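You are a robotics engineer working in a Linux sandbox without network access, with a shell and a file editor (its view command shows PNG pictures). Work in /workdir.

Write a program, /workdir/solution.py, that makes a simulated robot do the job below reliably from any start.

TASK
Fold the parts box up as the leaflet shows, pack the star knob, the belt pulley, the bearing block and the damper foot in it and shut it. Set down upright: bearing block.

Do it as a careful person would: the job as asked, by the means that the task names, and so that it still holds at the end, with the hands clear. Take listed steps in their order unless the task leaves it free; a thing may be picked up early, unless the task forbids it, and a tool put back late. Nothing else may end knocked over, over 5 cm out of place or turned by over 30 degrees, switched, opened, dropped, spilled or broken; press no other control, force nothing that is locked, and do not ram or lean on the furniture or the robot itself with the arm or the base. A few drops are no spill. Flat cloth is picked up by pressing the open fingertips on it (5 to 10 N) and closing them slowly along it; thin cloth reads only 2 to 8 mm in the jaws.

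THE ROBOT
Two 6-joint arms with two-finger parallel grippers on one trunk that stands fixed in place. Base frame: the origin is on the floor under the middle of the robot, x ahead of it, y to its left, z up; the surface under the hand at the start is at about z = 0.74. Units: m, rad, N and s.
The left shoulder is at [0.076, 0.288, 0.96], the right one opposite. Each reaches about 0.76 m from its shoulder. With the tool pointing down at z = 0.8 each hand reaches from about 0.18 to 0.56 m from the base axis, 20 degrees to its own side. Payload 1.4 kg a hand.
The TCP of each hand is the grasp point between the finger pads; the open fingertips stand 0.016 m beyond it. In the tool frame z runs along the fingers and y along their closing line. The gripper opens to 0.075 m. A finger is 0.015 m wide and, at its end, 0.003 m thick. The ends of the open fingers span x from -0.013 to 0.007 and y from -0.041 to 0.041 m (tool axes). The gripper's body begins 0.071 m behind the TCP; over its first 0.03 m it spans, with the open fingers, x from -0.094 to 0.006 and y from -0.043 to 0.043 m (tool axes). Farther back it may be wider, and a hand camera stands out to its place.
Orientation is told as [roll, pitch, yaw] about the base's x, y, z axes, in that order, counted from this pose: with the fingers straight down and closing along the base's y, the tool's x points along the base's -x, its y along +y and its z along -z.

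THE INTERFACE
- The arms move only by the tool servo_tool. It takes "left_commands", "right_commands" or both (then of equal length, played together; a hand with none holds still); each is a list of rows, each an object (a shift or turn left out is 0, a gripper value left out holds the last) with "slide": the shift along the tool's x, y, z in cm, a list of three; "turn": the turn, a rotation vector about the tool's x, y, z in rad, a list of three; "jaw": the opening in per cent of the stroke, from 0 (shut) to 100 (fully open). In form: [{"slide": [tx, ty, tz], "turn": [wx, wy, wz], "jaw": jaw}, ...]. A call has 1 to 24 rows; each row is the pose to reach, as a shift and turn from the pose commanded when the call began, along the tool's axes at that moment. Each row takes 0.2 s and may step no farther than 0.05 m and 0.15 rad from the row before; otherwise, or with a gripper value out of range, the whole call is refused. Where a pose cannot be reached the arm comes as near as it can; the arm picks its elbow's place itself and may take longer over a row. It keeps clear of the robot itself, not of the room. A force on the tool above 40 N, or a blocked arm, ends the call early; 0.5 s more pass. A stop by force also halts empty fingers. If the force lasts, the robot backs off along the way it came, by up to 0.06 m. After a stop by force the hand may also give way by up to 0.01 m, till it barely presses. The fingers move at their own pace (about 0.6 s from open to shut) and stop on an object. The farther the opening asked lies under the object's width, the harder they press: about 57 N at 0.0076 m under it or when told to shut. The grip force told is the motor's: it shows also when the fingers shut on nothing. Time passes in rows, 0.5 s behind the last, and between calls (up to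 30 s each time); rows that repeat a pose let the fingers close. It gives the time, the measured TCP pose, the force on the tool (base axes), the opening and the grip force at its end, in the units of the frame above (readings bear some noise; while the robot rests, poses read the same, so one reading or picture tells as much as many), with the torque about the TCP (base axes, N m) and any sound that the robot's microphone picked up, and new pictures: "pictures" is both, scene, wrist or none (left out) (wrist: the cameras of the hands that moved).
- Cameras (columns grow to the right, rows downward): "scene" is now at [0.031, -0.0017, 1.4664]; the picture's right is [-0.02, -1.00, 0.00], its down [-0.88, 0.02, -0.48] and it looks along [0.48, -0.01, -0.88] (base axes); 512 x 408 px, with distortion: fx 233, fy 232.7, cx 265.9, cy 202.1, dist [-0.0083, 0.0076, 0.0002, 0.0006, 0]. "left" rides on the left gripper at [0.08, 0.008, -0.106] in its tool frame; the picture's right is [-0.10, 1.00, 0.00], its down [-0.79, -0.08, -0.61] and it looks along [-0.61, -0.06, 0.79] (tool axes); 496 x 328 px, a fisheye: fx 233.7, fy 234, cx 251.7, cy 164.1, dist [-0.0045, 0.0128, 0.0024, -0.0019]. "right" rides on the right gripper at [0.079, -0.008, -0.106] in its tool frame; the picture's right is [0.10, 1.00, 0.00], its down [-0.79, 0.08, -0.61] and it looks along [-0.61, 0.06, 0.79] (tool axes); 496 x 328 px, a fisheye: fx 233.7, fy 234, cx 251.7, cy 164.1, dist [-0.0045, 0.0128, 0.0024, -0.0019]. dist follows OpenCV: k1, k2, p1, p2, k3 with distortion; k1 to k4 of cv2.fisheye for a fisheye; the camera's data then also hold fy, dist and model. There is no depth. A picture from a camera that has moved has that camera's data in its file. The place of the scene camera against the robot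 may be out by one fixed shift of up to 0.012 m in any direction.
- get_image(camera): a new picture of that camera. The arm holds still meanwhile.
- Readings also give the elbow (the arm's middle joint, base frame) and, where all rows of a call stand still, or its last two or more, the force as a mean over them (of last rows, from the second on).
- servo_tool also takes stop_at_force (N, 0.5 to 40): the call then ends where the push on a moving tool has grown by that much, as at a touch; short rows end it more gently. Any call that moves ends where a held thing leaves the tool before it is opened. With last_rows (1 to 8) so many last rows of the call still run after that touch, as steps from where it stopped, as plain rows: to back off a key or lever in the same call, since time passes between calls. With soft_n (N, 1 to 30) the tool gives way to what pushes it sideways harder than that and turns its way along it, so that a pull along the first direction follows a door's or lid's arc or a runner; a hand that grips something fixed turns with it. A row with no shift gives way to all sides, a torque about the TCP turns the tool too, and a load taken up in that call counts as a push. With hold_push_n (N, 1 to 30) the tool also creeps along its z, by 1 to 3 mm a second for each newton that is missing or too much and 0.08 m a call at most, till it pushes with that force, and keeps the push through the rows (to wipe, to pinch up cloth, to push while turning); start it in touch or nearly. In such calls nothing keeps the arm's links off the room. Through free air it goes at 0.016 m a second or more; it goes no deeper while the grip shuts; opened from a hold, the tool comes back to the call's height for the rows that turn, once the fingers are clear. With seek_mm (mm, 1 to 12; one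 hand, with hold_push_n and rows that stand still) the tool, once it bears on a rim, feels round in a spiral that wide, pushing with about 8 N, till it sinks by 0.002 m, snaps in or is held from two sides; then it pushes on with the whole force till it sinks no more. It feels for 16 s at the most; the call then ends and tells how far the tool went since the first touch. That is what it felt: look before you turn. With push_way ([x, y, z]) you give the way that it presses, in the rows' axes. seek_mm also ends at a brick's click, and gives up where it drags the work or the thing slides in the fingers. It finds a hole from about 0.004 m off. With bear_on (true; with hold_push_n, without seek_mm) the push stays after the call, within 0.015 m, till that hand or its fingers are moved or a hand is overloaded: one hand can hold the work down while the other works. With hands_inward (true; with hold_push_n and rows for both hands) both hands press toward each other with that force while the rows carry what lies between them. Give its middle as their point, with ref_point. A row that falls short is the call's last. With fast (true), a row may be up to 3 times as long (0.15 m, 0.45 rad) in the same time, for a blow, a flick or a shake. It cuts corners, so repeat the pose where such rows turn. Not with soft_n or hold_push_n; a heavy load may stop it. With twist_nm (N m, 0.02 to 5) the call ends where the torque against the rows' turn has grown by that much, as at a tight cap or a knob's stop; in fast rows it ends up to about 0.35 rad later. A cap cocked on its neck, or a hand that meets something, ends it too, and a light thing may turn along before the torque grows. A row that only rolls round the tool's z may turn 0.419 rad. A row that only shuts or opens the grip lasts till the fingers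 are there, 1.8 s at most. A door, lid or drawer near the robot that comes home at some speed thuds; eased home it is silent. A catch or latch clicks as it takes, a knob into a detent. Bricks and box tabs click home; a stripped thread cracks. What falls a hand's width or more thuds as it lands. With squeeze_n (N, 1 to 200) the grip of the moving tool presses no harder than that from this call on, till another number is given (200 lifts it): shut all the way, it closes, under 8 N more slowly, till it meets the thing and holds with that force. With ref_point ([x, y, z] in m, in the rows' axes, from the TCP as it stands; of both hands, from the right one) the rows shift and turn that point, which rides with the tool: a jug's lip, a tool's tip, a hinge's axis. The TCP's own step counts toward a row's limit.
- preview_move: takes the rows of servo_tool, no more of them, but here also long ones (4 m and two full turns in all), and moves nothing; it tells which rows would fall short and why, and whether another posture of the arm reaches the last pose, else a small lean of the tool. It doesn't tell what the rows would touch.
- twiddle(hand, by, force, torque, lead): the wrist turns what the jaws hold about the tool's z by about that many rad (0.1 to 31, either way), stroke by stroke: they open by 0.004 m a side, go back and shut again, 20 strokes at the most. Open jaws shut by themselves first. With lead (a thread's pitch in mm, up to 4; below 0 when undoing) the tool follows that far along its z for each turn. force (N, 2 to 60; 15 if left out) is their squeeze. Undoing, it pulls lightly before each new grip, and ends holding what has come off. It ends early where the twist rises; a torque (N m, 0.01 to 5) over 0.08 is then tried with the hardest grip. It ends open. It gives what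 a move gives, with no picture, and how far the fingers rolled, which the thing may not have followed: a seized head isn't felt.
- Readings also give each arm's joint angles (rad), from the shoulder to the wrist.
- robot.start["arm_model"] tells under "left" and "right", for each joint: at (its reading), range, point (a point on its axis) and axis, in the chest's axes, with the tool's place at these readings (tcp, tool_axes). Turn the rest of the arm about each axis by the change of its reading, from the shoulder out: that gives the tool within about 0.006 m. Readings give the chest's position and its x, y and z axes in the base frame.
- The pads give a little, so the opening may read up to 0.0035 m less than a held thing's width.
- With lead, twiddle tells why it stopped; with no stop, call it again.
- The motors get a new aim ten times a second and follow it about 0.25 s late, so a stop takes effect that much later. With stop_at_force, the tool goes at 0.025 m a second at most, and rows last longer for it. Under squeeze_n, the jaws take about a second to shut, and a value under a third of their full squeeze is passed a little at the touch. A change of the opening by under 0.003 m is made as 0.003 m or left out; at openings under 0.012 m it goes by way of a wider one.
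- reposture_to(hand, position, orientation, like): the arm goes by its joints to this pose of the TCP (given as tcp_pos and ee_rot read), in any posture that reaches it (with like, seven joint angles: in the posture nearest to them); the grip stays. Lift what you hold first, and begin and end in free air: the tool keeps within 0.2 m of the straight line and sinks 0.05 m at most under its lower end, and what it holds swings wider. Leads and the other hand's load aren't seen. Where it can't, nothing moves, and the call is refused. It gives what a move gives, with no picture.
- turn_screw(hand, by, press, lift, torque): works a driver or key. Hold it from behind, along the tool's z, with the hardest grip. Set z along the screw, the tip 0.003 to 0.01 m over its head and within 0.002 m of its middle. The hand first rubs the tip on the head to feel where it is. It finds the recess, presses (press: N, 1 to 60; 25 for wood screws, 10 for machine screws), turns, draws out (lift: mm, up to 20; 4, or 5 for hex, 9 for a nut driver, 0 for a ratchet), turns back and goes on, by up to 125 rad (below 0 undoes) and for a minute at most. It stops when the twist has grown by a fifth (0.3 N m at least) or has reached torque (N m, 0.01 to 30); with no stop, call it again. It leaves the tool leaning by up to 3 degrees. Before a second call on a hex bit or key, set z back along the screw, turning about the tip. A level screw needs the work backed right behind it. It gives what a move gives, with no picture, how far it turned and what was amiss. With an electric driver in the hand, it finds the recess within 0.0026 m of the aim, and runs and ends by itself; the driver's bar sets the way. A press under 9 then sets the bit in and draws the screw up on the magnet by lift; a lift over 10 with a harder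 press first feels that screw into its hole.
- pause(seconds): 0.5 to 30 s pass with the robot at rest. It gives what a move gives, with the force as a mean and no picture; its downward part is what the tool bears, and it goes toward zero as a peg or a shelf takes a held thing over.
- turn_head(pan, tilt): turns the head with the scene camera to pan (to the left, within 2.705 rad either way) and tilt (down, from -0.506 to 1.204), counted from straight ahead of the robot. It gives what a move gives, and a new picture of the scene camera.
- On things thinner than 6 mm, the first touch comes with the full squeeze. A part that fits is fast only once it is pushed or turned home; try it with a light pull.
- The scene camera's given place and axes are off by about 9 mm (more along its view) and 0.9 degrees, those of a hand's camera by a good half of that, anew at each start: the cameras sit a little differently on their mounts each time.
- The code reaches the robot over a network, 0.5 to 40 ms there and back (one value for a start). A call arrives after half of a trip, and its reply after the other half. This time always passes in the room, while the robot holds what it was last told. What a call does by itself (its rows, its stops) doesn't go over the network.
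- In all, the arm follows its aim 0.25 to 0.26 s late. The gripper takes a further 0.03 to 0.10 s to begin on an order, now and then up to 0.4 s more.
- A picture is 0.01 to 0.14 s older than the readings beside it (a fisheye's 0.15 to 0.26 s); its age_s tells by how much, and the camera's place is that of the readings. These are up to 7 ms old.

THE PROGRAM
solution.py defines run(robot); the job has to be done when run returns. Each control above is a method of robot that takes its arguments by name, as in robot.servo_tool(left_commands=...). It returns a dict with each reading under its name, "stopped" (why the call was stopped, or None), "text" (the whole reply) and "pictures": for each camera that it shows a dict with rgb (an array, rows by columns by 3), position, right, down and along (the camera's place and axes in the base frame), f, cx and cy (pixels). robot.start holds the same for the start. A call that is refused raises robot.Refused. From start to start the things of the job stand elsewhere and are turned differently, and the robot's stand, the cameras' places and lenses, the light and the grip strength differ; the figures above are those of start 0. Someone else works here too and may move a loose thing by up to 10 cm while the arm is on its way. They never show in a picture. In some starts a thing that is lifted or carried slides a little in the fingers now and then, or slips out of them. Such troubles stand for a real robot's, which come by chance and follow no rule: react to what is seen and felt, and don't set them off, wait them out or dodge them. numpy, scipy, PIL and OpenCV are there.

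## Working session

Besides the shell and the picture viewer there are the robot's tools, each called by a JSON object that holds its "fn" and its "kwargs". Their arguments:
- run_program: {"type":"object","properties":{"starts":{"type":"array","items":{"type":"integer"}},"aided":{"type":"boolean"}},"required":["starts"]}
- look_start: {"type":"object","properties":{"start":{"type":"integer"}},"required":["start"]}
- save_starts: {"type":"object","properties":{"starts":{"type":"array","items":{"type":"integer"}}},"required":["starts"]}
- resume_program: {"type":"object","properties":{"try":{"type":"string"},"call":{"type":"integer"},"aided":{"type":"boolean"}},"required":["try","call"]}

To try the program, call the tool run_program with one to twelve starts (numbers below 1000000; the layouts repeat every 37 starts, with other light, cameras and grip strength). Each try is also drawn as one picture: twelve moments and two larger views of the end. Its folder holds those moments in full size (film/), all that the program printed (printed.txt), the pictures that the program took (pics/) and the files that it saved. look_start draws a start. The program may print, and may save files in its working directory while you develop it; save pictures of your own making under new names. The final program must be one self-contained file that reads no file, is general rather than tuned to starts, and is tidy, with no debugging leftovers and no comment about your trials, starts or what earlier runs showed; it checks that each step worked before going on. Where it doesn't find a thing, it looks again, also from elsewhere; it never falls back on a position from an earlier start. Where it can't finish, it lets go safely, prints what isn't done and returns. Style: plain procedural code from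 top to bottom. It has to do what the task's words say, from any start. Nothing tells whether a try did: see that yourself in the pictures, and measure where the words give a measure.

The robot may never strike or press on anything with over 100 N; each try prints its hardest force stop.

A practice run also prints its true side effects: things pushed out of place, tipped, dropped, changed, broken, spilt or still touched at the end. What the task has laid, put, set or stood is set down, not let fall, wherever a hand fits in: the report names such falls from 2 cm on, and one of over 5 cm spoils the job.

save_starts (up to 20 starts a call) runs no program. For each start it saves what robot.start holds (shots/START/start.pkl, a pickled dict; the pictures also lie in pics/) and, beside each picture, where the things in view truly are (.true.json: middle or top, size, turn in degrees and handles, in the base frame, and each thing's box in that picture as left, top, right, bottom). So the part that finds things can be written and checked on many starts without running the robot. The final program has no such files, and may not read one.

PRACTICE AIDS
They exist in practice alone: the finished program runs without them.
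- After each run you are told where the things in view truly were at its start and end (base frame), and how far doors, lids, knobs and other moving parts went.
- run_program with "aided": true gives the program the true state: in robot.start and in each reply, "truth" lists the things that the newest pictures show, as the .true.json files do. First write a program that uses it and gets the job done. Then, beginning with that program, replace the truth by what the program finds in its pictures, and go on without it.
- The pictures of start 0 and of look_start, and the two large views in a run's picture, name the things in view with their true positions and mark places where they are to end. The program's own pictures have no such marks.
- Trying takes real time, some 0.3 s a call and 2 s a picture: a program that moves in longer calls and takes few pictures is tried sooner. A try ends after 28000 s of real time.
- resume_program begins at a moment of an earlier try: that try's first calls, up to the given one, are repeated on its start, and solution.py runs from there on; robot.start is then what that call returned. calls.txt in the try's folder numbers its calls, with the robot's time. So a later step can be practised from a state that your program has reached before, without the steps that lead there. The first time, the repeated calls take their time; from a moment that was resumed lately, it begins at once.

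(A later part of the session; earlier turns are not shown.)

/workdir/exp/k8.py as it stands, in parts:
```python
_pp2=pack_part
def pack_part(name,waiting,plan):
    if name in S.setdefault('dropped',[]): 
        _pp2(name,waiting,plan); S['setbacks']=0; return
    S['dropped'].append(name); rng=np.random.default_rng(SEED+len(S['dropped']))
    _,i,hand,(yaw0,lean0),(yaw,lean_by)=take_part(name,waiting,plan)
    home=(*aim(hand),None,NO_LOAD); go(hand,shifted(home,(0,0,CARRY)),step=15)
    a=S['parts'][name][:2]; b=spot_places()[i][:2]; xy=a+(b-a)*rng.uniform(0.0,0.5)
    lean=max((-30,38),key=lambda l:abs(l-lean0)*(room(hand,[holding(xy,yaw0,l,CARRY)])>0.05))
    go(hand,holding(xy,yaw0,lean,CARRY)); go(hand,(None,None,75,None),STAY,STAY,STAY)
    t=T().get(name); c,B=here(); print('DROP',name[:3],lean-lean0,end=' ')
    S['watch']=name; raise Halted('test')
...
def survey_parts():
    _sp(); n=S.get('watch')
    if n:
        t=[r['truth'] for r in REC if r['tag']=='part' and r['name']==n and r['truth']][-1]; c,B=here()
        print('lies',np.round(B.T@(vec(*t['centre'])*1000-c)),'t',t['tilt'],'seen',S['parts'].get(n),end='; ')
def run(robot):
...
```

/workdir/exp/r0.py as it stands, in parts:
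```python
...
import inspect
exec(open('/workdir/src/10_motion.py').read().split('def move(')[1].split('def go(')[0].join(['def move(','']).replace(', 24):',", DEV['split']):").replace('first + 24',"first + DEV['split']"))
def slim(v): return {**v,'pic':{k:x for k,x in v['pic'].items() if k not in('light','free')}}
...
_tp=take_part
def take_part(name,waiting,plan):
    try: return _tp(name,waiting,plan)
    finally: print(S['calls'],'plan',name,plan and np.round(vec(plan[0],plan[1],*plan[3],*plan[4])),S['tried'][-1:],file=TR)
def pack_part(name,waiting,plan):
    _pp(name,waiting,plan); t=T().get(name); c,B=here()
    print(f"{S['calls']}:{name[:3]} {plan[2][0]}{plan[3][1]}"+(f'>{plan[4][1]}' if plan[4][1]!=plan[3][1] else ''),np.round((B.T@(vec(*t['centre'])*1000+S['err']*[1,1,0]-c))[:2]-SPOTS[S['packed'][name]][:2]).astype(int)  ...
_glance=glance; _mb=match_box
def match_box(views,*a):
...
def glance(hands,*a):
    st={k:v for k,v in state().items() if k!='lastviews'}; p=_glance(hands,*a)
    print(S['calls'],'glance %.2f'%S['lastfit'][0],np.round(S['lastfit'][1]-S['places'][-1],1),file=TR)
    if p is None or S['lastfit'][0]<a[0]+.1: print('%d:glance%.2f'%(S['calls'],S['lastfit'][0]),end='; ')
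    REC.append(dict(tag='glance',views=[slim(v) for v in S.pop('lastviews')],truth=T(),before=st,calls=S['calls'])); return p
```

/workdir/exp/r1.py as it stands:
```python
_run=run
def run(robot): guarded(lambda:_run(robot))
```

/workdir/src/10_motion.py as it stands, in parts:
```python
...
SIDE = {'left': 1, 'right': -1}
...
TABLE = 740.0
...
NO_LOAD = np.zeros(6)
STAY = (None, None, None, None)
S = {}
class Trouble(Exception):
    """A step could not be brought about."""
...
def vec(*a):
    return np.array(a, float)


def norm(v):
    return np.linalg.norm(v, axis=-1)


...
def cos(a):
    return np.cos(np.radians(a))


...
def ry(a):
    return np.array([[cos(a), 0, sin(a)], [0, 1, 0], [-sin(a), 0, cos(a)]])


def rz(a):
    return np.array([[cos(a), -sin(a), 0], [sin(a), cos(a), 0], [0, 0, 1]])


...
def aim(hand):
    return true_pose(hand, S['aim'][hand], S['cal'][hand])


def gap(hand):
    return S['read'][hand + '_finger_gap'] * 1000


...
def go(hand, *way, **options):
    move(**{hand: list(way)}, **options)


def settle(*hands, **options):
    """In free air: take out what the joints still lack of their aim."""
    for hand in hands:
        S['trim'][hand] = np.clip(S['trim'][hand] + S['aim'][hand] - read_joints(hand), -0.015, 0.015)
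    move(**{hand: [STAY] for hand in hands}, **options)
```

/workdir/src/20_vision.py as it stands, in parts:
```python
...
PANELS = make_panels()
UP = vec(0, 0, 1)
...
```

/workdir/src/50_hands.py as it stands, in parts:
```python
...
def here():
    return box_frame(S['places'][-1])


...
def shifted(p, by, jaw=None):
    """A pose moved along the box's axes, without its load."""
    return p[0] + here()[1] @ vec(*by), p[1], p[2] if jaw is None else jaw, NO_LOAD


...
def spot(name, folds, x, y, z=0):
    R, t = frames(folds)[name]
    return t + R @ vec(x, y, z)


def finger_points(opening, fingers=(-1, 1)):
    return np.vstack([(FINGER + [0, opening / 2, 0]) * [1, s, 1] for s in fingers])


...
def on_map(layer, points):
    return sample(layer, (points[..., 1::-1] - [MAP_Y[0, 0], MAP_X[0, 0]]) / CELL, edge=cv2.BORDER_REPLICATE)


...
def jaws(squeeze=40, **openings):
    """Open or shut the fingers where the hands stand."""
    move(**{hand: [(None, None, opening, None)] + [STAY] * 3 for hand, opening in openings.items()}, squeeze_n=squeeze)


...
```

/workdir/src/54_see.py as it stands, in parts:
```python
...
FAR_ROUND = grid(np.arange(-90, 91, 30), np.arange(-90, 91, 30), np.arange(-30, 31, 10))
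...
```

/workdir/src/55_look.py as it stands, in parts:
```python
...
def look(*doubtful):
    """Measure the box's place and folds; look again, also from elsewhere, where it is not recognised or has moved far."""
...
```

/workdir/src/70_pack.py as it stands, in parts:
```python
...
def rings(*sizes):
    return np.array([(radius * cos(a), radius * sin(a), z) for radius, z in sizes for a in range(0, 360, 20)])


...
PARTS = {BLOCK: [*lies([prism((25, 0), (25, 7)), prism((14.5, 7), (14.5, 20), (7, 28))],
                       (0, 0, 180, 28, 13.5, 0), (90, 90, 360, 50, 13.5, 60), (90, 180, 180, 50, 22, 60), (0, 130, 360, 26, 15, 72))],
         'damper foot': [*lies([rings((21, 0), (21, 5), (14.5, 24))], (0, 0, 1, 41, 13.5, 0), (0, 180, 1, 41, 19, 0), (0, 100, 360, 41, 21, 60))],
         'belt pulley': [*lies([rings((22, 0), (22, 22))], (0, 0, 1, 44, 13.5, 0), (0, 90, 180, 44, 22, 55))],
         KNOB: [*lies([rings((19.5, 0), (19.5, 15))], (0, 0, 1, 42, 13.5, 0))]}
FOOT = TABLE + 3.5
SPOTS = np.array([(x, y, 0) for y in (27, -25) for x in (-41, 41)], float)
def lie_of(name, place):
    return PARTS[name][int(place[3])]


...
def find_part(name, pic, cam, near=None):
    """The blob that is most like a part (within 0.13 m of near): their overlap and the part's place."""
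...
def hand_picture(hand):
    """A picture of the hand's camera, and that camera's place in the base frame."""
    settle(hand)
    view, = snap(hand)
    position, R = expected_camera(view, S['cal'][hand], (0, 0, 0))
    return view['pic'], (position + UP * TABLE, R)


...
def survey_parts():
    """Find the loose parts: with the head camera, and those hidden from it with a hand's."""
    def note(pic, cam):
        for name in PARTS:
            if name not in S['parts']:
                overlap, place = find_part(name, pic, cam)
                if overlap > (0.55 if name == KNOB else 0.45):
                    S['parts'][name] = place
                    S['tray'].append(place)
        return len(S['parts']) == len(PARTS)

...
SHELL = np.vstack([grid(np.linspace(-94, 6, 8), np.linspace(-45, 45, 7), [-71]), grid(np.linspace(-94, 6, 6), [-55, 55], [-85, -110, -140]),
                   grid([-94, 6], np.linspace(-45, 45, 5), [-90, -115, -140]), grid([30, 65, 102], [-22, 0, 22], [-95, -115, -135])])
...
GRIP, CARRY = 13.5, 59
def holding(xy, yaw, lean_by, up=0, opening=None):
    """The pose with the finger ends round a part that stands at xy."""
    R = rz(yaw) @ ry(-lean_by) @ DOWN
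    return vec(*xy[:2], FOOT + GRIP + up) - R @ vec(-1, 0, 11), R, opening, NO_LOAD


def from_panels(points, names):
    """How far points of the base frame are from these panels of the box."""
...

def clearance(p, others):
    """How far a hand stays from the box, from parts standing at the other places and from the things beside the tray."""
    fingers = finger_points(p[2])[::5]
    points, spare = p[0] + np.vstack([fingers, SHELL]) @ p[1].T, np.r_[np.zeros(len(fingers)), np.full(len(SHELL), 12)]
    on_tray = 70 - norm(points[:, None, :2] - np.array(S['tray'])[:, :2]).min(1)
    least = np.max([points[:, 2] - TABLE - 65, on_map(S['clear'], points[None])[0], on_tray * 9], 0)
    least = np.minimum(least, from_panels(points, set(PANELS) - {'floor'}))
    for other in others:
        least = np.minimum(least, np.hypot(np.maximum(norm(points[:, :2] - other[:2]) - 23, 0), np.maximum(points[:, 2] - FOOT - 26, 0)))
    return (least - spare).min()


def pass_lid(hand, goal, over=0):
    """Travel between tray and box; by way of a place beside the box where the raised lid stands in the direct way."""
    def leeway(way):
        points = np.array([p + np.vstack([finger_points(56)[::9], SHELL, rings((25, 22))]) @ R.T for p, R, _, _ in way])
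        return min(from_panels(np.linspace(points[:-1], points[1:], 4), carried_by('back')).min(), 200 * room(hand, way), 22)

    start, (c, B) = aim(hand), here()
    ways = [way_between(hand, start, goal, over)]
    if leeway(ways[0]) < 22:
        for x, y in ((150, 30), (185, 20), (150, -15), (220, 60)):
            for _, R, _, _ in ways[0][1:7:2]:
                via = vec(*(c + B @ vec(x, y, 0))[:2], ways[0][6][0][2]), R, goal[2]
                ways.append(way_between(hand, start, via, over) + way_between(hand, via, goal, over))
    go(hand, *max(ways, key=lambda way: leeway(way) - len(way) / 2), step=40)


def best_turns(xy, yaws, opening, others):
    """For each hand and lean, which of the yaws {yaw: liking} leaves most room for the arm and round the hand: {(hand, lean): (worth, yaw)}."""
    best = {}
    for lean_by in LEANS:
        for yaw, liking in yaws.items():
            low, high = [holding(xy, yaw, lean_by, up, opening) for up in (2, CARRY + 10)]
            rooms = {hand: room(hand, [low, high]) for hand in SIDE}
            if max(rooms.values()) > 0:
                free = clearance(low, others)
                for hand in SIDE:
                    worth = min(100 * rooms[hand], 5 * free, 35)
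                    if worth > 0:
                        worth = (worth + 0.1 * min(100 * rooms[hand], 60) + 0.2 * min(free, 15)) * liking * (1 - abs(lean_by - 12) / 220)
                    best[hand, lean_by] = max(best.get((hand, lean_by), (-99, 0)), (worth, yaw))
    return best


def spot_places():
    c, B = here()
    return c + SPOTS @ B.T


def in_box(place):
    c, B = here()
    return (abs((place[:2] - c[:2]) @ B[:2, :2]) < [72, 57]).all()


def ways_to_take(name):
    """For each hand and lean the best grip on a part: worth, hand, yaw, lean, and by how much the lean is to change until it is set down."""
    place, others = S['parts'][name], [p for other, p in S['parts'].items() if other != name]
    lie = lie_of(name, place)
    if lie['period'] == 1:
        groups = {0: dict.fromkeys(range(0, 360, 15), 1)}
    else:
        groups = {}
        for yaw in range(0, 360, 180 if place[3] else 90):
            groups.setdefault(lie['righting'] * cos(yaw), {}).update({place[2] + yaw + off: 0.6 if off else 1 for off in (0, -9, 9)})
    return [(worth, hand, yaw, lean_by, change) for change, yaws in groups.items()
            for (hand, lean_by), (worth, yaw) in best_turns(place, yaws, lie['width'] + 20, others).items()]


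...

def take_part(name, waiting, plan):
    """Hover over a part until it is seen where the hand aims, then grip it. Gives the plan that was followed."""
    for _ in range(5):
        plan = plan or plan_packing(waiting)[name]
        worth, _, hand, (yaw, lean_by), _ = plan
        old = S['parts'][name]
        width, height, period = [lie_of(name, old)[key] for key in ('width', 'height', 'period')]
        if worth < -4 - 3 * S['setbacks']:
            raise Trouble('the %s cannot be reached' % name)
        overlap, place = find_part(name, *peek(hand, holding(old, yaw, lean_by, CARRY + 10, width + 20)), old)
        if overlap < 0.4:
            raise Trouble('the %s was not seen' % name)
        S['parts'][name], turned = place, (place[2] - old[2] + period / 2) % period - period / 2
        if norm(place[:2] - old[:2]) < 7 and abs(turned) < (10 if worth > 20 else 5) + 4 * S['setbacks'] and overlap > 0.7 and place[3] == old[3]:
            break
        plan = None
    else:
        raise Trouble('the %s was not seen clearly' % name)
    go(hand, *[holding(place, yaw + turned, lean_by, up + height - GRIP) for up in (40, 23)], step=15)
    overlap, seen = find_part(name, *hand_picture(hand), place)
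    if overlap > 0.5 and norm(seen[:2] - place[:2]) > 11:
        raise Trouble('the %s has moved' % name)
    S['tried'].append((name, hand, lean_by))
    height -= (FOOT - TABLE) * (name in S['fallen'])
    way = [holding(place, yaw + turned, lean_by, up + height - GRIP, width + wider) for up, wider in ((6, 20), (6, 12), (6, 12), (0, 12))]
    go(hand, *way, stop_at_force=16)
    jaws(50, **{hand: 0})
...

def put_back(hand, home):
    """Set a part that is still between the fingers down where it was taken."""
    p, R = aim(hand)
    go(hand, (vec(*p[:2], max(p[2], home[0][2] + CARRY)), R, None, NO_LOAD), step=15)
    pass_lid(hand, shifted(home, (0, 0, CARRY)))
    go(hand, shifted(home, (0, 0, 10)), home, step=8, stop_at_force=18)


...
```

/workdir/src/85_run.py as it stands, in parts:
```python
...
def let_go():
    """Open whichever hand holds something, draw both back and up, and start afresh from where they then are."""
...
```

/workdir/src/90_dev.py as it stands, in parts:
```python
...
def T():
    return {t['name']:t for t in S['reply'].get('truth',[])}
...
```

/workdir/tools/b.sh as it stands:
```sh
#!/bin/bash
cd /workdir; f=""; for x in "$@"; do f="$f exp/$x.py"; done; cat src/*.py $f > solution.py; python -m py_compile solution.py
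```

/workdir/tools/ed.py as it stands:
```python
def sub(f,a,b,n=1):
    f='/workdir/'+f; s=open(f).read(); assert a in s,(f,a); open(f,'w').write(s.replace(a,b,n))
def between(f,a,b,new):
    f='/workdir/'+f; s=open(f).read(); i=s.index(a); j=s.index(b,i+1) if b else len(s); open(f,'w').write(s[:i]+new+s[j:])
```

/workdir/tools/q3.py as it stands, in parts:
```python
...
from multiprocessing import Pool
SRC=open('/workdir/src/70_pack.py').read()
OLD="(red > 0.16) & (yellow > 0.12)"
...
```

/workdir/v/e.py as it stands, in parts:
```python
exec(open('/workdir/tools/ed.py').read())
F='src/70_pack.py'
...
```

```bash
cd /workdir; python - <<'E'
exec(open('/workdir/tools/ed.py').read())
f='src/70_pack.py'
sub(f,"(0, 90, 180, 44, 22, 55)","(0, 90, 180, 44, 22, 52)")
sub(f,"rings((21, 0), (21, 5), (14.5, 24))","rings((21, 0), (21, 5), (14.5, 24))")
sub(f,"                    S['tray'].append(place)\n","                    S['seen at'].append(place)\n                    S['home'].setdefault(name, place)\n")
between(f,"def clearance","def pass_lid",'''def within_tray(points):
    """How far points lie inside the tray's rim; the tray is twice as long and wide as the pattern in which the parts stood."""
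    middle, size, yaw = cv2.minAreaRect(np.float32([place[:2] for place in S['home'].values()]))
    return (np.array(size) - abs((points[..., :2] - middle) @ rz(yaw)[:2, :2])).min(-1)


def clearance(p, xy, others):
    """How far a hand at a part stays from the box, from parts at the other places and from the things beside the tray."""
    fingers = finger_points(p[2])[::5]
    points, spare = p[0] + np.vstack([fingers, SHELL]) @ p[1].T, np.r_[np.zeros(len(fingers)), np.full(len(SHELL), 12)]
    near_part = 70 - norm(points[:, None, :2] - np.array(S['seen at'])[:, :2]).min(1)
    least = np.max([points[:, 2] - TABLE - 65, on_map(S['clear'], points[None])[0], near_part * 9], 0)
    least = np.minimum(least, from_panels(points, set(PANELS) - {'floor'}))
    if S['fallen']:
        least = np.minimum(least, np.maximum(2 * (points[:, 2] - TABLE - 15), within_tray(points) * np.sign(within_tray(xy)) - 2))
    for other in others:
        least = np.minimum(least, np.hypot(np.maximum(norm(points[:, :2] - other[:2]) - 23, 0), np.maximum(points[:, 2] - FOOT - 26, 0)))
    return (least - spare).min()


''')
sub(f,"def best_turns(xy, yaws, opening, others):","def best_turns(xy, yaws, opening, others, height=GRIP):")
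sub(f,"for up in (2, CARRY + 10)]","for up in (height - GRIP + 2, CARRY + 10)]")
sub(f,"clearance(low, others)","clearance(low, xy, others)")
between(f,"def spot_places","def in_box",'''def spot_places():
    """The four spots in the box, and behind them in the list the parts' places on the tray."""
    c, B = here()
    return [*(c + SPOTS @ B.T), *S['home'].values()]


''')
between(f,"def ways_to_take","def take_part",'''def grip_height(name):
    """How high over its foot a part is gripped; a fallen one lower, as it may lie on the bare table."""
    return lie_of(name, S['parts'][name])['height'] - (FOOT - TABLE) * (name in S['fallen'])


def ways_to_take(name, others):
    """For each hand and lean the best grip on a part: worth, hand, yaw, lean, and by how much the lean is to change until it is set down."""
    place, lie, groups = S['parts'][name], lie_of(name, S['parts'][name]), {}
    for yaw in range(0, 360, 15 if lie['period'] == 1 else 180 if lie['righting'] else 90):
        likings = {yaw: 1} if lie['period'] == 1 else {place[2] + yaw + off: 0.6 if off else 1 for off in (0, -9, 9)}
        groups.setdefault(lie['righting'] * cos(yaw), {}).update(likings)
    return [(worth, hand, yaw, lean_by, change) for change, yaws in groups.items()
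            for (hand, lean_by), (worth, yaw) in best_turns(place, yaws, lie['width'] + 20, others, grip_height(name)).items()]


def best_plan(name, takes, puts, i, others):
    """The best match of a way to take a part and a way to set it down at spot i."""
    blocked = 100 * any(norm(p[:2] - spot_places()[i][:2]) < 44 for p in others)
    choices = [(-999, i, 'right', (0, 0), (0, 0))]
    for taking, hand, yaw, lean_by, change in takes:
        doubts = S['tried'].count((name, hand, lean_by)) + (SIDE[hand] * S['parts'][name][1] < -130)
        for (same_hand, new_lean), (putting, new_yaw) in puts.items():
            worth, amiss = min(taking, putting), abs(new_lean - lean_by - change)
            if same_hand == hand and (amiss <= 12 or new_lean == lean_by):
                worth *= 0.7 ** doubts * (0.01 if amiss > 12 else 0.35 if amiss else 1) if worth > 0 else 1
                choices.append((worth - blocked, i, hand, (yaw, lean_by), (new_yaw, new_lean)))
    return max(choices)


def plan_packing(waiting):
    """Give each waiting part a free spot; a toppled one goes to the tray first.

    Gives for each: worth, spot, hand, yaw and lean at the part, yaw and lean at the spot.
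    """
    spots, every = spot_places(), dict.fromkeys(range(0, 360, 15), 1)
    free = [i for i in range(4) if i not in S['packed'].values()]
    puts = {i: best_turns(spots[i], every, 54, [spots[k] for k in S['packed'].values()]) for i in free}
    plans = {}
    for name in waiting:
        others = [p for other, p in S['parts'].items() if other != name]
        takes = ways_to_take(name, others)
        if lie_of(name, S['parts'][name])['righting']:
            plan = max(best_plan(name, takes, best_turns(spots[i], every, 58, others, 20), i, others) for i in range(4, len(spots)))
            plans.update({(name, i): plan for i in free})
        else:
            plans.update({(name, i): best_plan(name, takes, puts[i], i, others) for i in free})
    order = max(permutations(free, len(waiting)), key=lambda order: sorted(plans[pair][0] for pair in zip(waiting, order)))
    return {name: plans[name, i] for name, i in zip(waiting, order)}


''')
sub(f,"        width, height, period = [lie_of(name, old)[key] for key in ('width', 'height', 'period')]\n","        width, period = lie_of(name, old)['width'], lie_of(name, old)['period']\n")
between(f,"    go(hand, *[holding(place, yaw + turned, lean_by, up + height - GRIP) for","    jaws(50",'''
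    def over(up, opening=None):
        return holding(place, yaw + turned, lean_by, up + grip_height(name) - GRIP, opening)

    go(hand, over(40), over(23), step=15)
    overlap, seen = find_part(name, *hand_picture(hand), place)
    if overlap > 0.5 and norm(seen[:2] - place[:2]) > 11:
        raise Trouble('the %s has moved' % name)
    S['tried'].append((name, hand, lean_by))
    go(hand, over(6, width + 20), over(6, width + 12), STAY, over(0), stop_at_force=16)
''')
between(f,"def put_back",None,'''def put_back(hand, taken):
    """Set a part that is still between the fingers down where it was taken."""
    p, R = aim(hand)
    go(hand, (vec(*p[:2], max(p[2], taken[0][2] + CARRY)), R, None, NO_LOAD), step=15)
    pass_lid(hand, shifted(taken, (0, 0, CARRY)))
    go(hand, shifted(taken, (0, 0, 10)), taken, step=8, stop_at_force=18)


def pack_part(name, waiting, plan):
    """Carry a part over its spot, see whether the box is still there, set the part down and see how it stands."""
    _, i, hand, (old_yaw, old_lean), (yaw, lean_by) = take_part(name, waiting, plan)
    held, taken, lie = gap(hand), (*aim(hand), None, NO_LOAD), lie_of(name, S['parts'][name])
    turned = ry(old_lean - lean_by) @ rz(S['parts'][name][2] - old_yaw)
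    rise = -((np.vstack(lie['bodies']) - UP * lie['height']) @ turned[2]).min() - GRIP
    S['carrying'] = True
    try:
        go(hand, shifted(taken, (0, 0, CARRY)), step=15)
        for _ in range(3):
            goal = spot_places()[i]
            pass_lid(hand, holding(goal, yaw, lean_by, CARRY + rise))
            settle(hand)
            place = glance([hand], 0.3, [0], FAR_ROUND) if i < 4 else None
            if place is None or norm((place - S['places'][-1]) * [1, 1, 1.5]) < 6:
                break
            S['places'].append(place)
        go(hand, holding(goal, yaw, lean_by, rise + 10), step=12, stop_at_force=18)
        settle(hand)
        go(hand, holding(goal, yaw, lean_by, rise - 1.5), STAY, step=4)
    except Halted:
        if gap(hand) > held - 5:
            put_back(hand, taken)
        raise
    finally:
        S['carrying'] = False
    if gap(hand) < held - 12:
        raise Trouble('the %s has slipped from the fingers' % name)
    jaws(**{hand: min(gap(hand) + 10, max(held + 6, 56))})
    go(hand, holding(goal, yaw, lean_by, CARRY + 10), step=15)
    jaws(**{hand: 75})
    overlap, place = find_part(name, *hand_picture(hand), goal)
    if overlap < 0.3 or i < 4 and not in_box(place):
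        raise Trouble('the %s is not seen where it was set down' % name)
    S['parts'][name] = place
    if i < 4 and not lie_of(name, place)['righting']:
        S['parts'][name], S['packed'][name] = vec(*goal[:2], 0, 0), i


def pack():
    S.update({'parts': {}, 'packed': {}, 'home': {}, 'seen at': [], 'tried': [], 'fallen': set(), 'setbacks': 0})
    survey_parts()
    while len(S['packed']) < len(PARTS):
        waiting = [name for name in S['parts'] if name not in S['packed']]
        if S['setbacks'] > 8 or len(S['tried']) > 16:
            raise Trouble('not all parts are packed')
        try:
            if not waiting:
                raise Trouble('a part was not found')
            plans = plan_packing(waiting)
            name = min(waiting, key=lambda name: (plans[name][0] <= 0, abs(plans[name][0])))
            pack_part(name, waiting, plans[name])
        except Trouble as trouble:
            print('packing: %s' % trouble)
            S['fallen'] = {name for name, _, _ in S['tried']} - set(S['packed'])
            S['setbacks'] += 1
            let_go()
            look()
            survey_parts()
''')
for g in ('exp/r0.py','exp/r1.py'):
    s=open('/workdir/'+g).read()
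    if 'def take_part' in s:
        between(g,"def take_part","_glance=",'''def take_part(name,waiting,plan):
    try: plan=_tp(name,waiting,plan); S['plan']=plan; return plan
    finally: print(S['calls'],'plan',name,plan and np.round(vec(plan[0],plan[1],*plan[3],*plan[4])),S['tried'][-1:],file=TR)
def pack_part(name,waiting,plan):
    _pp(name,waiting,plan); t=T().get(name); c,B=here(); plan=S['plan']
    print(f"{S['calls']}:{name[:3]} {plan[2][0]}{plan[3][1]}"+(f'>{plan[4][1]}' if plan[4][1]!=plan[3][1] else '')+(' tray' if plan[1]>3 else '' if name in S['packed'] else ' UNPACKED'),np.round((vec(*t['centre'][:2])*1000+S['err'][:2]-spot_places()[plan[1]][:2])@B[:2,:2]).astype(int) if t else '?',f"t{t['tilt']}" if t and t['tilt'] else '',end='; ')
''')
sub('exp/k8.py',"_pp2(name,waiting,plan); S['setbacks']=0; return","_pp2(name,waiting,plan); S['setbacks']=0; S['tried']=S['tried'][-8:]; return")
sub('exp/k8.py',"'seen',S['parts'].get(n),end='; ')","'seen',S['parts'].get(n,'none')[3],end='; '); S['watch']=None")
E
tools/b.sh r0 r1 k8
```

```text
(no output)
```

{"fn": "resume_program", "kwargs": {"try": "137_start169", "call": 236, "aided": true}}

```text
start 169: the program ran to its end; ended at 1209 s after 246 calls; force stops 0; side effects: damper foot was let fall 5 cm into its place; picture: runs/144_start169/film.png
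truly, at the start (base frame, m): parts box middle [0.425, 0.156, 0.741], turned -101.0 degrees; star knob middle [0.524, -0.111, 0.756], turned 114.0 degrees; parts box inside top [0.426, 0.156, 0.743], turned -101.0 degrees; belt pulley middle [0.495, -0.045, 0.755], turned 114.0 degrees; bearing block middle [0.435, -0.15, 0.758], turned -156.0 degrees; damper foot middle [0.406, -0.085, 0.756], turned 114.0 degrees; parts box right front ear middle [0.311, 0.068, 0.741], turned to -0.0 degrees (shut 90.0, open 0.0); parts box front wall middle [0.333, 0.173, 0.741], turned to -0.0 degrees (shut 90.0, open 0.0); parts box wall top middle [0.309, 0.178, 0.741], turned to -0.0 degrees (shut 90.0, open 0.0); parts box inner wall middle [0.285, 0.183, 0.741], turned to 0.0 degrees (shut 90.0, open 0.0); parts box right side middle [0.404, 0.05, 0.741], turned to 0.0 degrees (shut 90.0, open 0.0); blue t-shirt middle [0.388, -0.349, 0.777], its own corners (two of the hem, then the upper outer ends) [[0.364, -0.378, 0.745], [0.375, -0.319, 0.745], [0.358, -0.26, 0.745], [0.434, -0.395, 0.745]], the middle of its top edge [0.402, -0.322, 0.804], 19% lying open; shirt basket middle [0.38, -0.34, 0.77], turned -90.0 degrees; order tray middle [0.464, -0.098, 0.747], turned 114.0 degrees; parts box left front ear middle [0.351, 0.28, 0.741], turned to -0.0 degrees (shut 90.0, open 0.0); parts box right back ear middle [0.495, 0.033, 0.741], turned to 0.0 degrees (shut 90.0, open 0.0)
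truly, at the end (base frame, m): parts box middle [0.358, 0.116, 0.741], turned -76.0 degrees; star knob middle [0.524, -0.111, 0.756], turned 114.0 degrees; parts box inside top [0.36, 0.117, 0.743], turned -76.0 degrees; belt pulley middle [0.495, -0.045, 0.755], turned 114.0 degrees; bearing block middle [0.435, -0.15, 0.758], turned -156.0 degrees; damper foot middle [0.398, -0.067, 0.761], turned 120.0 degrees; folded blue t-shirt middle [0.355, 0.595, 0.771], turned -89.0 degrees; blue t-shirt middle [0.388, -0.349, 0.777], its own corners (two of the hem, then the upper outer ends) [[0.364, -0.378, 0.745], [0.375, -0.319, 0.745], [0.358, -0.26, 0.745], [0.434, -0.395, 0.745]], the middle of its top edge [0.402, -0.322, 0.804], 19% lying open; folded blue t-shirt middle [0.365, 0.599, 0.75], turned -91.0 degrees; shirt basket middle [0.38, -0.34, 0.77], turned -90.0 degrees; parts box left side middle [0.337, 0.2, 0.763], turned to 91.6 degrees (shut 90.0, open 0.0); parts box left lid wing middle [0.479, 0.24, 0.825], turned to 62.6 degrees (shut 90.0, open 0.0); parts box left back ear middle [0.41, 0.193, 0.762], turned to 89.1 degrees (shut 90.0, open 0.0); parts box wall top middle [0.292, 0.099, 0.784], turned to 90.9 degrees (shut 90.0, open 0.0); parts box inner wall middle [0.296, 0.1, 0.763], turned to 88.1 degrees (shut 90.0, open 0.0); parts box front wall middle [0.289, 0.099, 0.763], turned to 89.3 degrees (shut 90.0, open 0.0)
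truly, parts that move: parts box right front ear turns from 90 (shut) to 0 (open) degrees: -0 at the start, -0 to 89.5 on the way, 89.5 at the end; parts box front wall turns from 90 (shut) to 0 (open) degrees: -0 at the start, -0 to 89.3 on the way, 89.3 at the end; parts box wall top turns from 90 (shut) to 0 (open) degrees: -0 at the start, -0 to 90.9 on the way, 90.9 at the end; parts box inner wall turns from 90 (shut) to 0 (open) degrees: 0 at the start, 0 to 88.1 on the way, 88.1 at the end; parts box right side turns from 90 (shut) to 0 (open) degrees: 0 at the start, 0 to 89.8 on the way, 89.8 at the end; parts box left front ear turns from 90 (shut) to 0 (open) degrees: -0 at the start, -0 to -0 on the way, -0 at the end; parts box right back ear turns from 90 (shut) to 0 (open) degrees: 0 at the start, 0 to 87.8 on the way, 87.8 at the end; parts box left side turns from 90 (shut) to 0 (open) degrees: 91.6 at the start, 91.6 to 91.6 on the way, 91.6 at the end
DROP dam -10 packing: test
257:; lies [192.  -4.  21.] t 17 seen 0.0; packing: the damper foot was not seen clearly
285:LID5; packing: the damper foot was not seen clearly
313:; packing: the damper foot has moved
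340:; packing: the damper foot was not seen clearly
368:; packing: the damper foot was not seen clearly
396:; packing: the damper foot was not seen clearly
424:; packing: the damper foot was not seen clearly
452:; packing: the damper foot was not seen clearly
480:; FAIL 482 Trouble('not all parts are packed') [('guarded', 2346), ('job', 2394), ('pack', 2015)]
```

{"fn": "resume_program", "kwargs": {"try": "137_start167", "call": 235, "aided": true}}

```text
start 167: the program ran to its end; ended at 984 s after 216 calls; force stops 0; side effects: none; picture: runs/145_start167/film.png
truly, at the start (base frame, m): parts box middle [0.413, 0.128, 0.741], turned -105.0 degrees; star knob middle [0.404, -0.122, 0.756], turned -79.0 degrees; parts box inside top [0.414, 0.127, 0.743], turned -105.0 degrees; belt pulley middle [0.418, -0.193, 0.755], turned -79.0 degrees; bearing block middle [0.501, -0.104, 0.758], turned 11.0 degrees; damper foot middle [0.514, -0.175, 0.756], turned -79.0 degrees; order tray middle [0.46, -0.149, 0.747], turned -79.0 degrees; parts box right front ear middle [0.292, 0.049, 0.741], turned to -0.0 degrees (shut 90.0, open 0.0); parts box inner wall middle [0.275, 0.166, 0.741], turned to -0.0 degrees (shut 90.0, open 0.0); parts box wall top middle [0.299, 0.159, 0.741], turned to -0.0 degrees (shut 90.0, open 0.0); parts box right side middle [0.384, 0.024, 0.741], turned to 0.0 degrees (shut 90.0, open 0.0); parts box front wall middle [0.323, 0.153, 0.741], turned to -0.0 degrees (shut 90.0, open 0.0); parts box right back ear middle [0.473, -0.001, 0.741], turned to 0.0 degrees (shut 90.0, open 0.0); blue t-shirt middle [0.488, -0.399, 0.777], its own corners (two of the hem, then the upper outer ends) [[0.464, -0.428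, 0.745], [0.475, -0.369, 0.745], [0.458, -0.31, 0.745], [0.534, -0.445, 0.745]], the middle of its top edge [0.502, -0.372, 0.804], 19% lying open; shirt basket middle [0.48, -0.39, 0.77], turned -90.0 degrees; parts box right lid wing middle [0.564, -0.016, 0.741], turned to 0.0 degrees (shut 90.0, open 0.0)
truly, at the end (base frame, m): parts box middle [0.36, 0.075, 0.741], turned -77.0 degrees; star knob middle [0.343, 0.028, 0.759], turned -138.0 degrees; parts box inside top [0.362, 0.075, 0.743], turned -77.0 degrees; belt pulley middle [0.398, 0.04, 0.754], turned -109.0 degrees; bearing block middle [0.324, 0.106, 0.757], turned 107.0 degrees; damper foot middle [0.376, 0.12, 0.755], turned 130.0 degrees; parts box wall top middle [0.293, 0.06, 0.784], turned to 90.8 degrees (shut 90.0, open 0.0); parts box left side middle [0.341, 0.158, 0.763], turned to 91.5 degrees (shut 90.0, open 0.0); parts box inner wall middle [0.297, 0.06, 0.763], turned to 88.3 degrees (shut 90.0, open 0.0); parts box front wall middle [0.29, 0.059, 0.763], turned to 89.3 degrees (shut 90.0, open 0.0); parts box left back ear middle [0.414, 0.15, 0.762], turned to 88.9 degrees (shut 90.0, open 0.0); parts box back wall middle [0.447, 0.094, 0.755], turned to 38.5 degrees (shut 90.0, open 0.0); parts box right side middle [0.379, -0.01, 0.763], turned to 89.6 degrees (shut 90.0, open 0.0); parts box right back ear middle [0.442, 0.029, 0.763], turned to 85.0 degrees (shut 90.0, open 0.0); parts box left lid wing middle [0.485, 0.195, 0.825], turned to 59.4 degrees (shut 90.0, open 0.0); parts box lid middle [0.511, 0.109, 0.813], turned to 3.1 degrees (shut 90.0, open 0.0)
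truly, parts that move: parts box right front ear turns from 90 (shut) to 0 (open) degrees: -0 at the start, -0 to 89.5 on the way, 89.5 at the end; parts box inner wall turns from 90 (shut) to 0 (open) degrees: -0 at the start, -0 to 88.3 on the way, 88.3 at the end; parts box wall top turns from 90 (shut) to 0 (open) degrees: -0 at the start, -0 to 90.8 on the way, 90.8 at the end; parts box right side turns from 90 (shut) to 0 (open) degrees: 0 at the start, 0 to 89.6 on the way, 89.6 at the end; parts box front wall turns from 90 (shut) to 0 (open) degrees: -0 at the start, -0 to 89.3 on the way, 89.3 at the end; parts box right back ear turns from 90 (shut) to 0 (open) degrees: 0 at the start, 0 to 85.1 on the way, 85 at the end; parts box right lid wing turns from 90 (shut) to 0 (open) degrees: 0 at the start, 0 to 62.7 on the way, 62.7 at the end; parts box left side turns from 90 (shut) to 0 (open) degrees: 91.5 at the start, 91.5 to 91.5 on the way, 91.5 at the end
DROP sta 58 packing: test
256:LFE90; lies [191.  -1.  20.] t 44 seen 0.0; DROP bel 50 packing: test
277:; lies [241.   4.  15.] t 0 seen 1.0; DROP dam -66 packing: test
304:; lies [143.  92.  18.] t 146 seen 0.0; 329:dam r28 UNPACKED [ 8 -8] t180; 345:glance0.39; 353:dam l12 [ 0 -4] t180; 377:sta r20 [ 2 -4] t44; 400:bel r28 [0 1] ; DROP bea 26 packing: test
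422:; lies [111.  57.  14.] t 0 seen 3.0; 451:bea l12 [ 3 -6] ;
```

{"fn": "resume_program", "kwargs": {"try": "137_start166", "call": 233, "aided": true}}

```text
start 166: the program ran to its end; ended at 1579 s after 430 calls; force stops 0; side effects: none; picture: runs/146_start166/film.png
truly, at the start (base frame, m): parts box middle [0.4, 0.189, 0.741], turned -98.0 degrees; star knob middle [0.342, -0.006, 0.756], turned -93.0 degrees; parts box inside top [0.401, 0.189, 0.743], turned -98.0 degrees; belt pulley middle [0.338, -0.078, 0.755], turned -93.0 degrees; bearing block middle [0.44, -0.011, 0.758], turned -3.0 degrees; damper foot middle [0.436, -0.083, 0.756], turned -93.0 degrees; parts box front wall middle [0.307, 0.202, 0.741], turned to -0.0 degrees (shut 90.0, open 0.0); parts box wall top middle [0.283, 0.205, 0.741], turned to -0.0 degrees (shut 90.0, open 0.0); parts box inner wall middle [0.258, 0.209, 0.741], turned to 0.0 degrees (shut 90.0, open 0.0); parts box right front ear middle [0.291, 0.095, 0.741], turned to -0.0 degrees (shut 90.0, open 0.0); order tray middle [0.39, -0.044, 0.747], turned -93.0 degrees; blue t-shirt middle [0.388, -0.299, 0.777], its own corners (two of the hem, then the upper outer ends) [[0.364, -0.328, 0.745], [0.375, -0.269, 0.745], [0.358, -0.21, 0.745], [0.434, -0.345, 0.745]], the middle of its top edge [0.402, -0.272, 0.804], 19% lying open; parts box right side middle [0.385, 0.082, 0.741], turned to 0.0 degrees (shut 90.0, open 0.0); shirt basket middle [0.38, -0.29, 0.77], turned -90.0 degrees; parts box left front ear middle [0.32, 0.309, 0.741], turned to -0.0 degrees (shut 90.0, open 0.0); parts box left side middle [0.414, 0.296, 0.741], turned to 0.0 degrees (shut 90.0, open 0.0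)
truly, at the end (base frame, m): parts box middle [0.393, 0.188, 0.741], turned -110.0 degrees; star knob middle [0.335, 0.146, 0.755], turned -163.0 degrees; parts box inside top [0.395, 0.188, 0.743], turned -110.0 degrees; belt pulley middle [0.403, 0.154, 0.754], turned -27.0 degrees; bearing block middle [0.375, 0.118, 0.757], turned -20.0 degrees; damper foot middle [0.371, 0.198, 0.755], turned 168.0 degrees; folded blue t-shirt middle [0.355, 0.645, 0.771], turned -89.0 degrees; blue t-shirt middle [0.388, -0.299, 0.777], its own corners (two of the hem, then the upper outer ends) [[0.364, -0.328, 0.745], [0.375, -0.269, 0.745], [0.358, -0.21, 0.745], [0.434, -0.345, 0.745]], the middle of its top edge [0.402, -0.272, 0.804], 19% lying open; folded blue t-shirt middle [0.365, 0.649, 0.75], turned -91.0 degrees; shirt basket middle [0.38, -0.29, 0.77], turned -90.0 degrees; parts box wall top middle [0.328, 0.211, 0.785], turned to 90.6 degrees (shut 90.0, open 0.0); parts box front wall middle [0.325, 0.212, 0.763], turned to 89.3 degrees (shut 90.0, open 0.0); parts box inner wall middle [0.332, 0.21, 0.763], turned to 88.5 degrees (shut 90.0, open 0.0); parts box left side middle [0.422, 0.269, 0.763], turned to 91.6 degrees (shut 90.0, open 0.0); parts box left back ear middle [0.479, 0.223, 0.762], turned to 88.2 degrees (shut 90.0, open 0.0); parts box right side middle [0.364, 0.107, 0.763], turned to 90.0 degrees (shut 90.0, open 0.0)
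truly, parts that move: parts box front wall turns from 90 (shut) to 0 (open) degrees: -0 at the start, -0 to 90.8 on the way, 89.3 at the end; parts box wall top turns from 90 (shut) to 0 (open) degrees: -0 at the start, -0 to 90.6 on the way, 90.6 at the end; parts box inner wall turns from 90 (shut) to 0 (open) degrees: 0 at the start, 0 to 109.1 on the way, 88.5 at the end; parts box right front ear turns from 90 (shut) to 0 (open) degrees: -0 at the start, -28.8 to 146.4 on the way, 89.5 at the end; parts box right side turns from 90 (shut) to 0 (open) degrees: 0 at the start, 0 to 146.8 on the way, 90 at the end; parts box left front ear turns from 90 (shut) to 0 (open) degrees: -0 at the start, -28.3 to 145.4 on the way, 89.6 at the end; parts box left side turns from 90 (shut) to 0 (open) degrees: 0 at the start, 0 to 146.7 on the way, 91.6 at the end; parts box left back ear turns from 90 (shut) to 0 (open) degrees: 0 at the start, -28.3 to 151 on the way, 88.2 at the end
DROP dam 10 packing: test
254:LFE90; lies [204.  14.  16.] t 0 seen 2.0; packing: the damper foot was not seen clearly
286:; packing: the damper foot was not seen clearly
315:; 340:dam r12 UNPACKED [1 0] ; packing: the damper foot was not seen clearly
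365:; packing: the damper foot was not seen clearly
392:; packing: the damper foot was not seen clearly
417:; 446:dam l-12 [ 1 -1] ; DROP bel 26 packing: test
468:; lies [206. -75.  15.] t 0 seen 1.0; 494:bel l20 [ 0 -4] ; DROP bea 10 packing: test
513:; lies [61. 44. 35.] t 62 seen 1.0; DROP sta 38 packing: test
534:; lies [ 67. -17.  42.] t 66 seen e; packing: the bearing block is not between the fingers
579: d[ 36  35 -37]; 583:; packing: the bearing block was not seen
596:; packing: the bearing block was not seen
609:; packing: the bearing block was not seen
622:; packing: the bearing block was not seen
635:; packing: the bearing block was not seen
648:; packing: the bearing block was not seen
661:; FAIL 663 Trouble('not all parts are packed') [('guarded', 2346), ('job', 2394), ('pack', 2015)]
```

```bash
cd /workdir && ls && wc -l src/*.py && cat tools/final.sh && cat tools/b.sh
```

```text
__pycache__
exp
old
pics
runs
shots
solution.py
src
start0
tools
v
   248 src/10_motion.py
   246 src/20_vision.py
    98 src/30_calib.py
   115 src/40_survey.py
   156 src/50_hands.py
   187 src/54_see.py
    53 src/55_look.py
   164 src/57_blank.py
   351 src/60_fold.py
   410 src/70_pack.py
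   128 src/80_shut.py
   102 src/85_run.py
    24 src/90_dev.py
  2282 total
#!/bin/bash
cd /workdir; cat $(ls src/*.py | grep -v 90_dev) > solution.py; python -m py_compile solution.py; wc solution.py
#!/bin/bash
cd /workdir; f=""; for x in "$@"; do f="$f exp/$x.py"; done; cat src/*.py $f > solution.py; python -m py_compile solution.py
```

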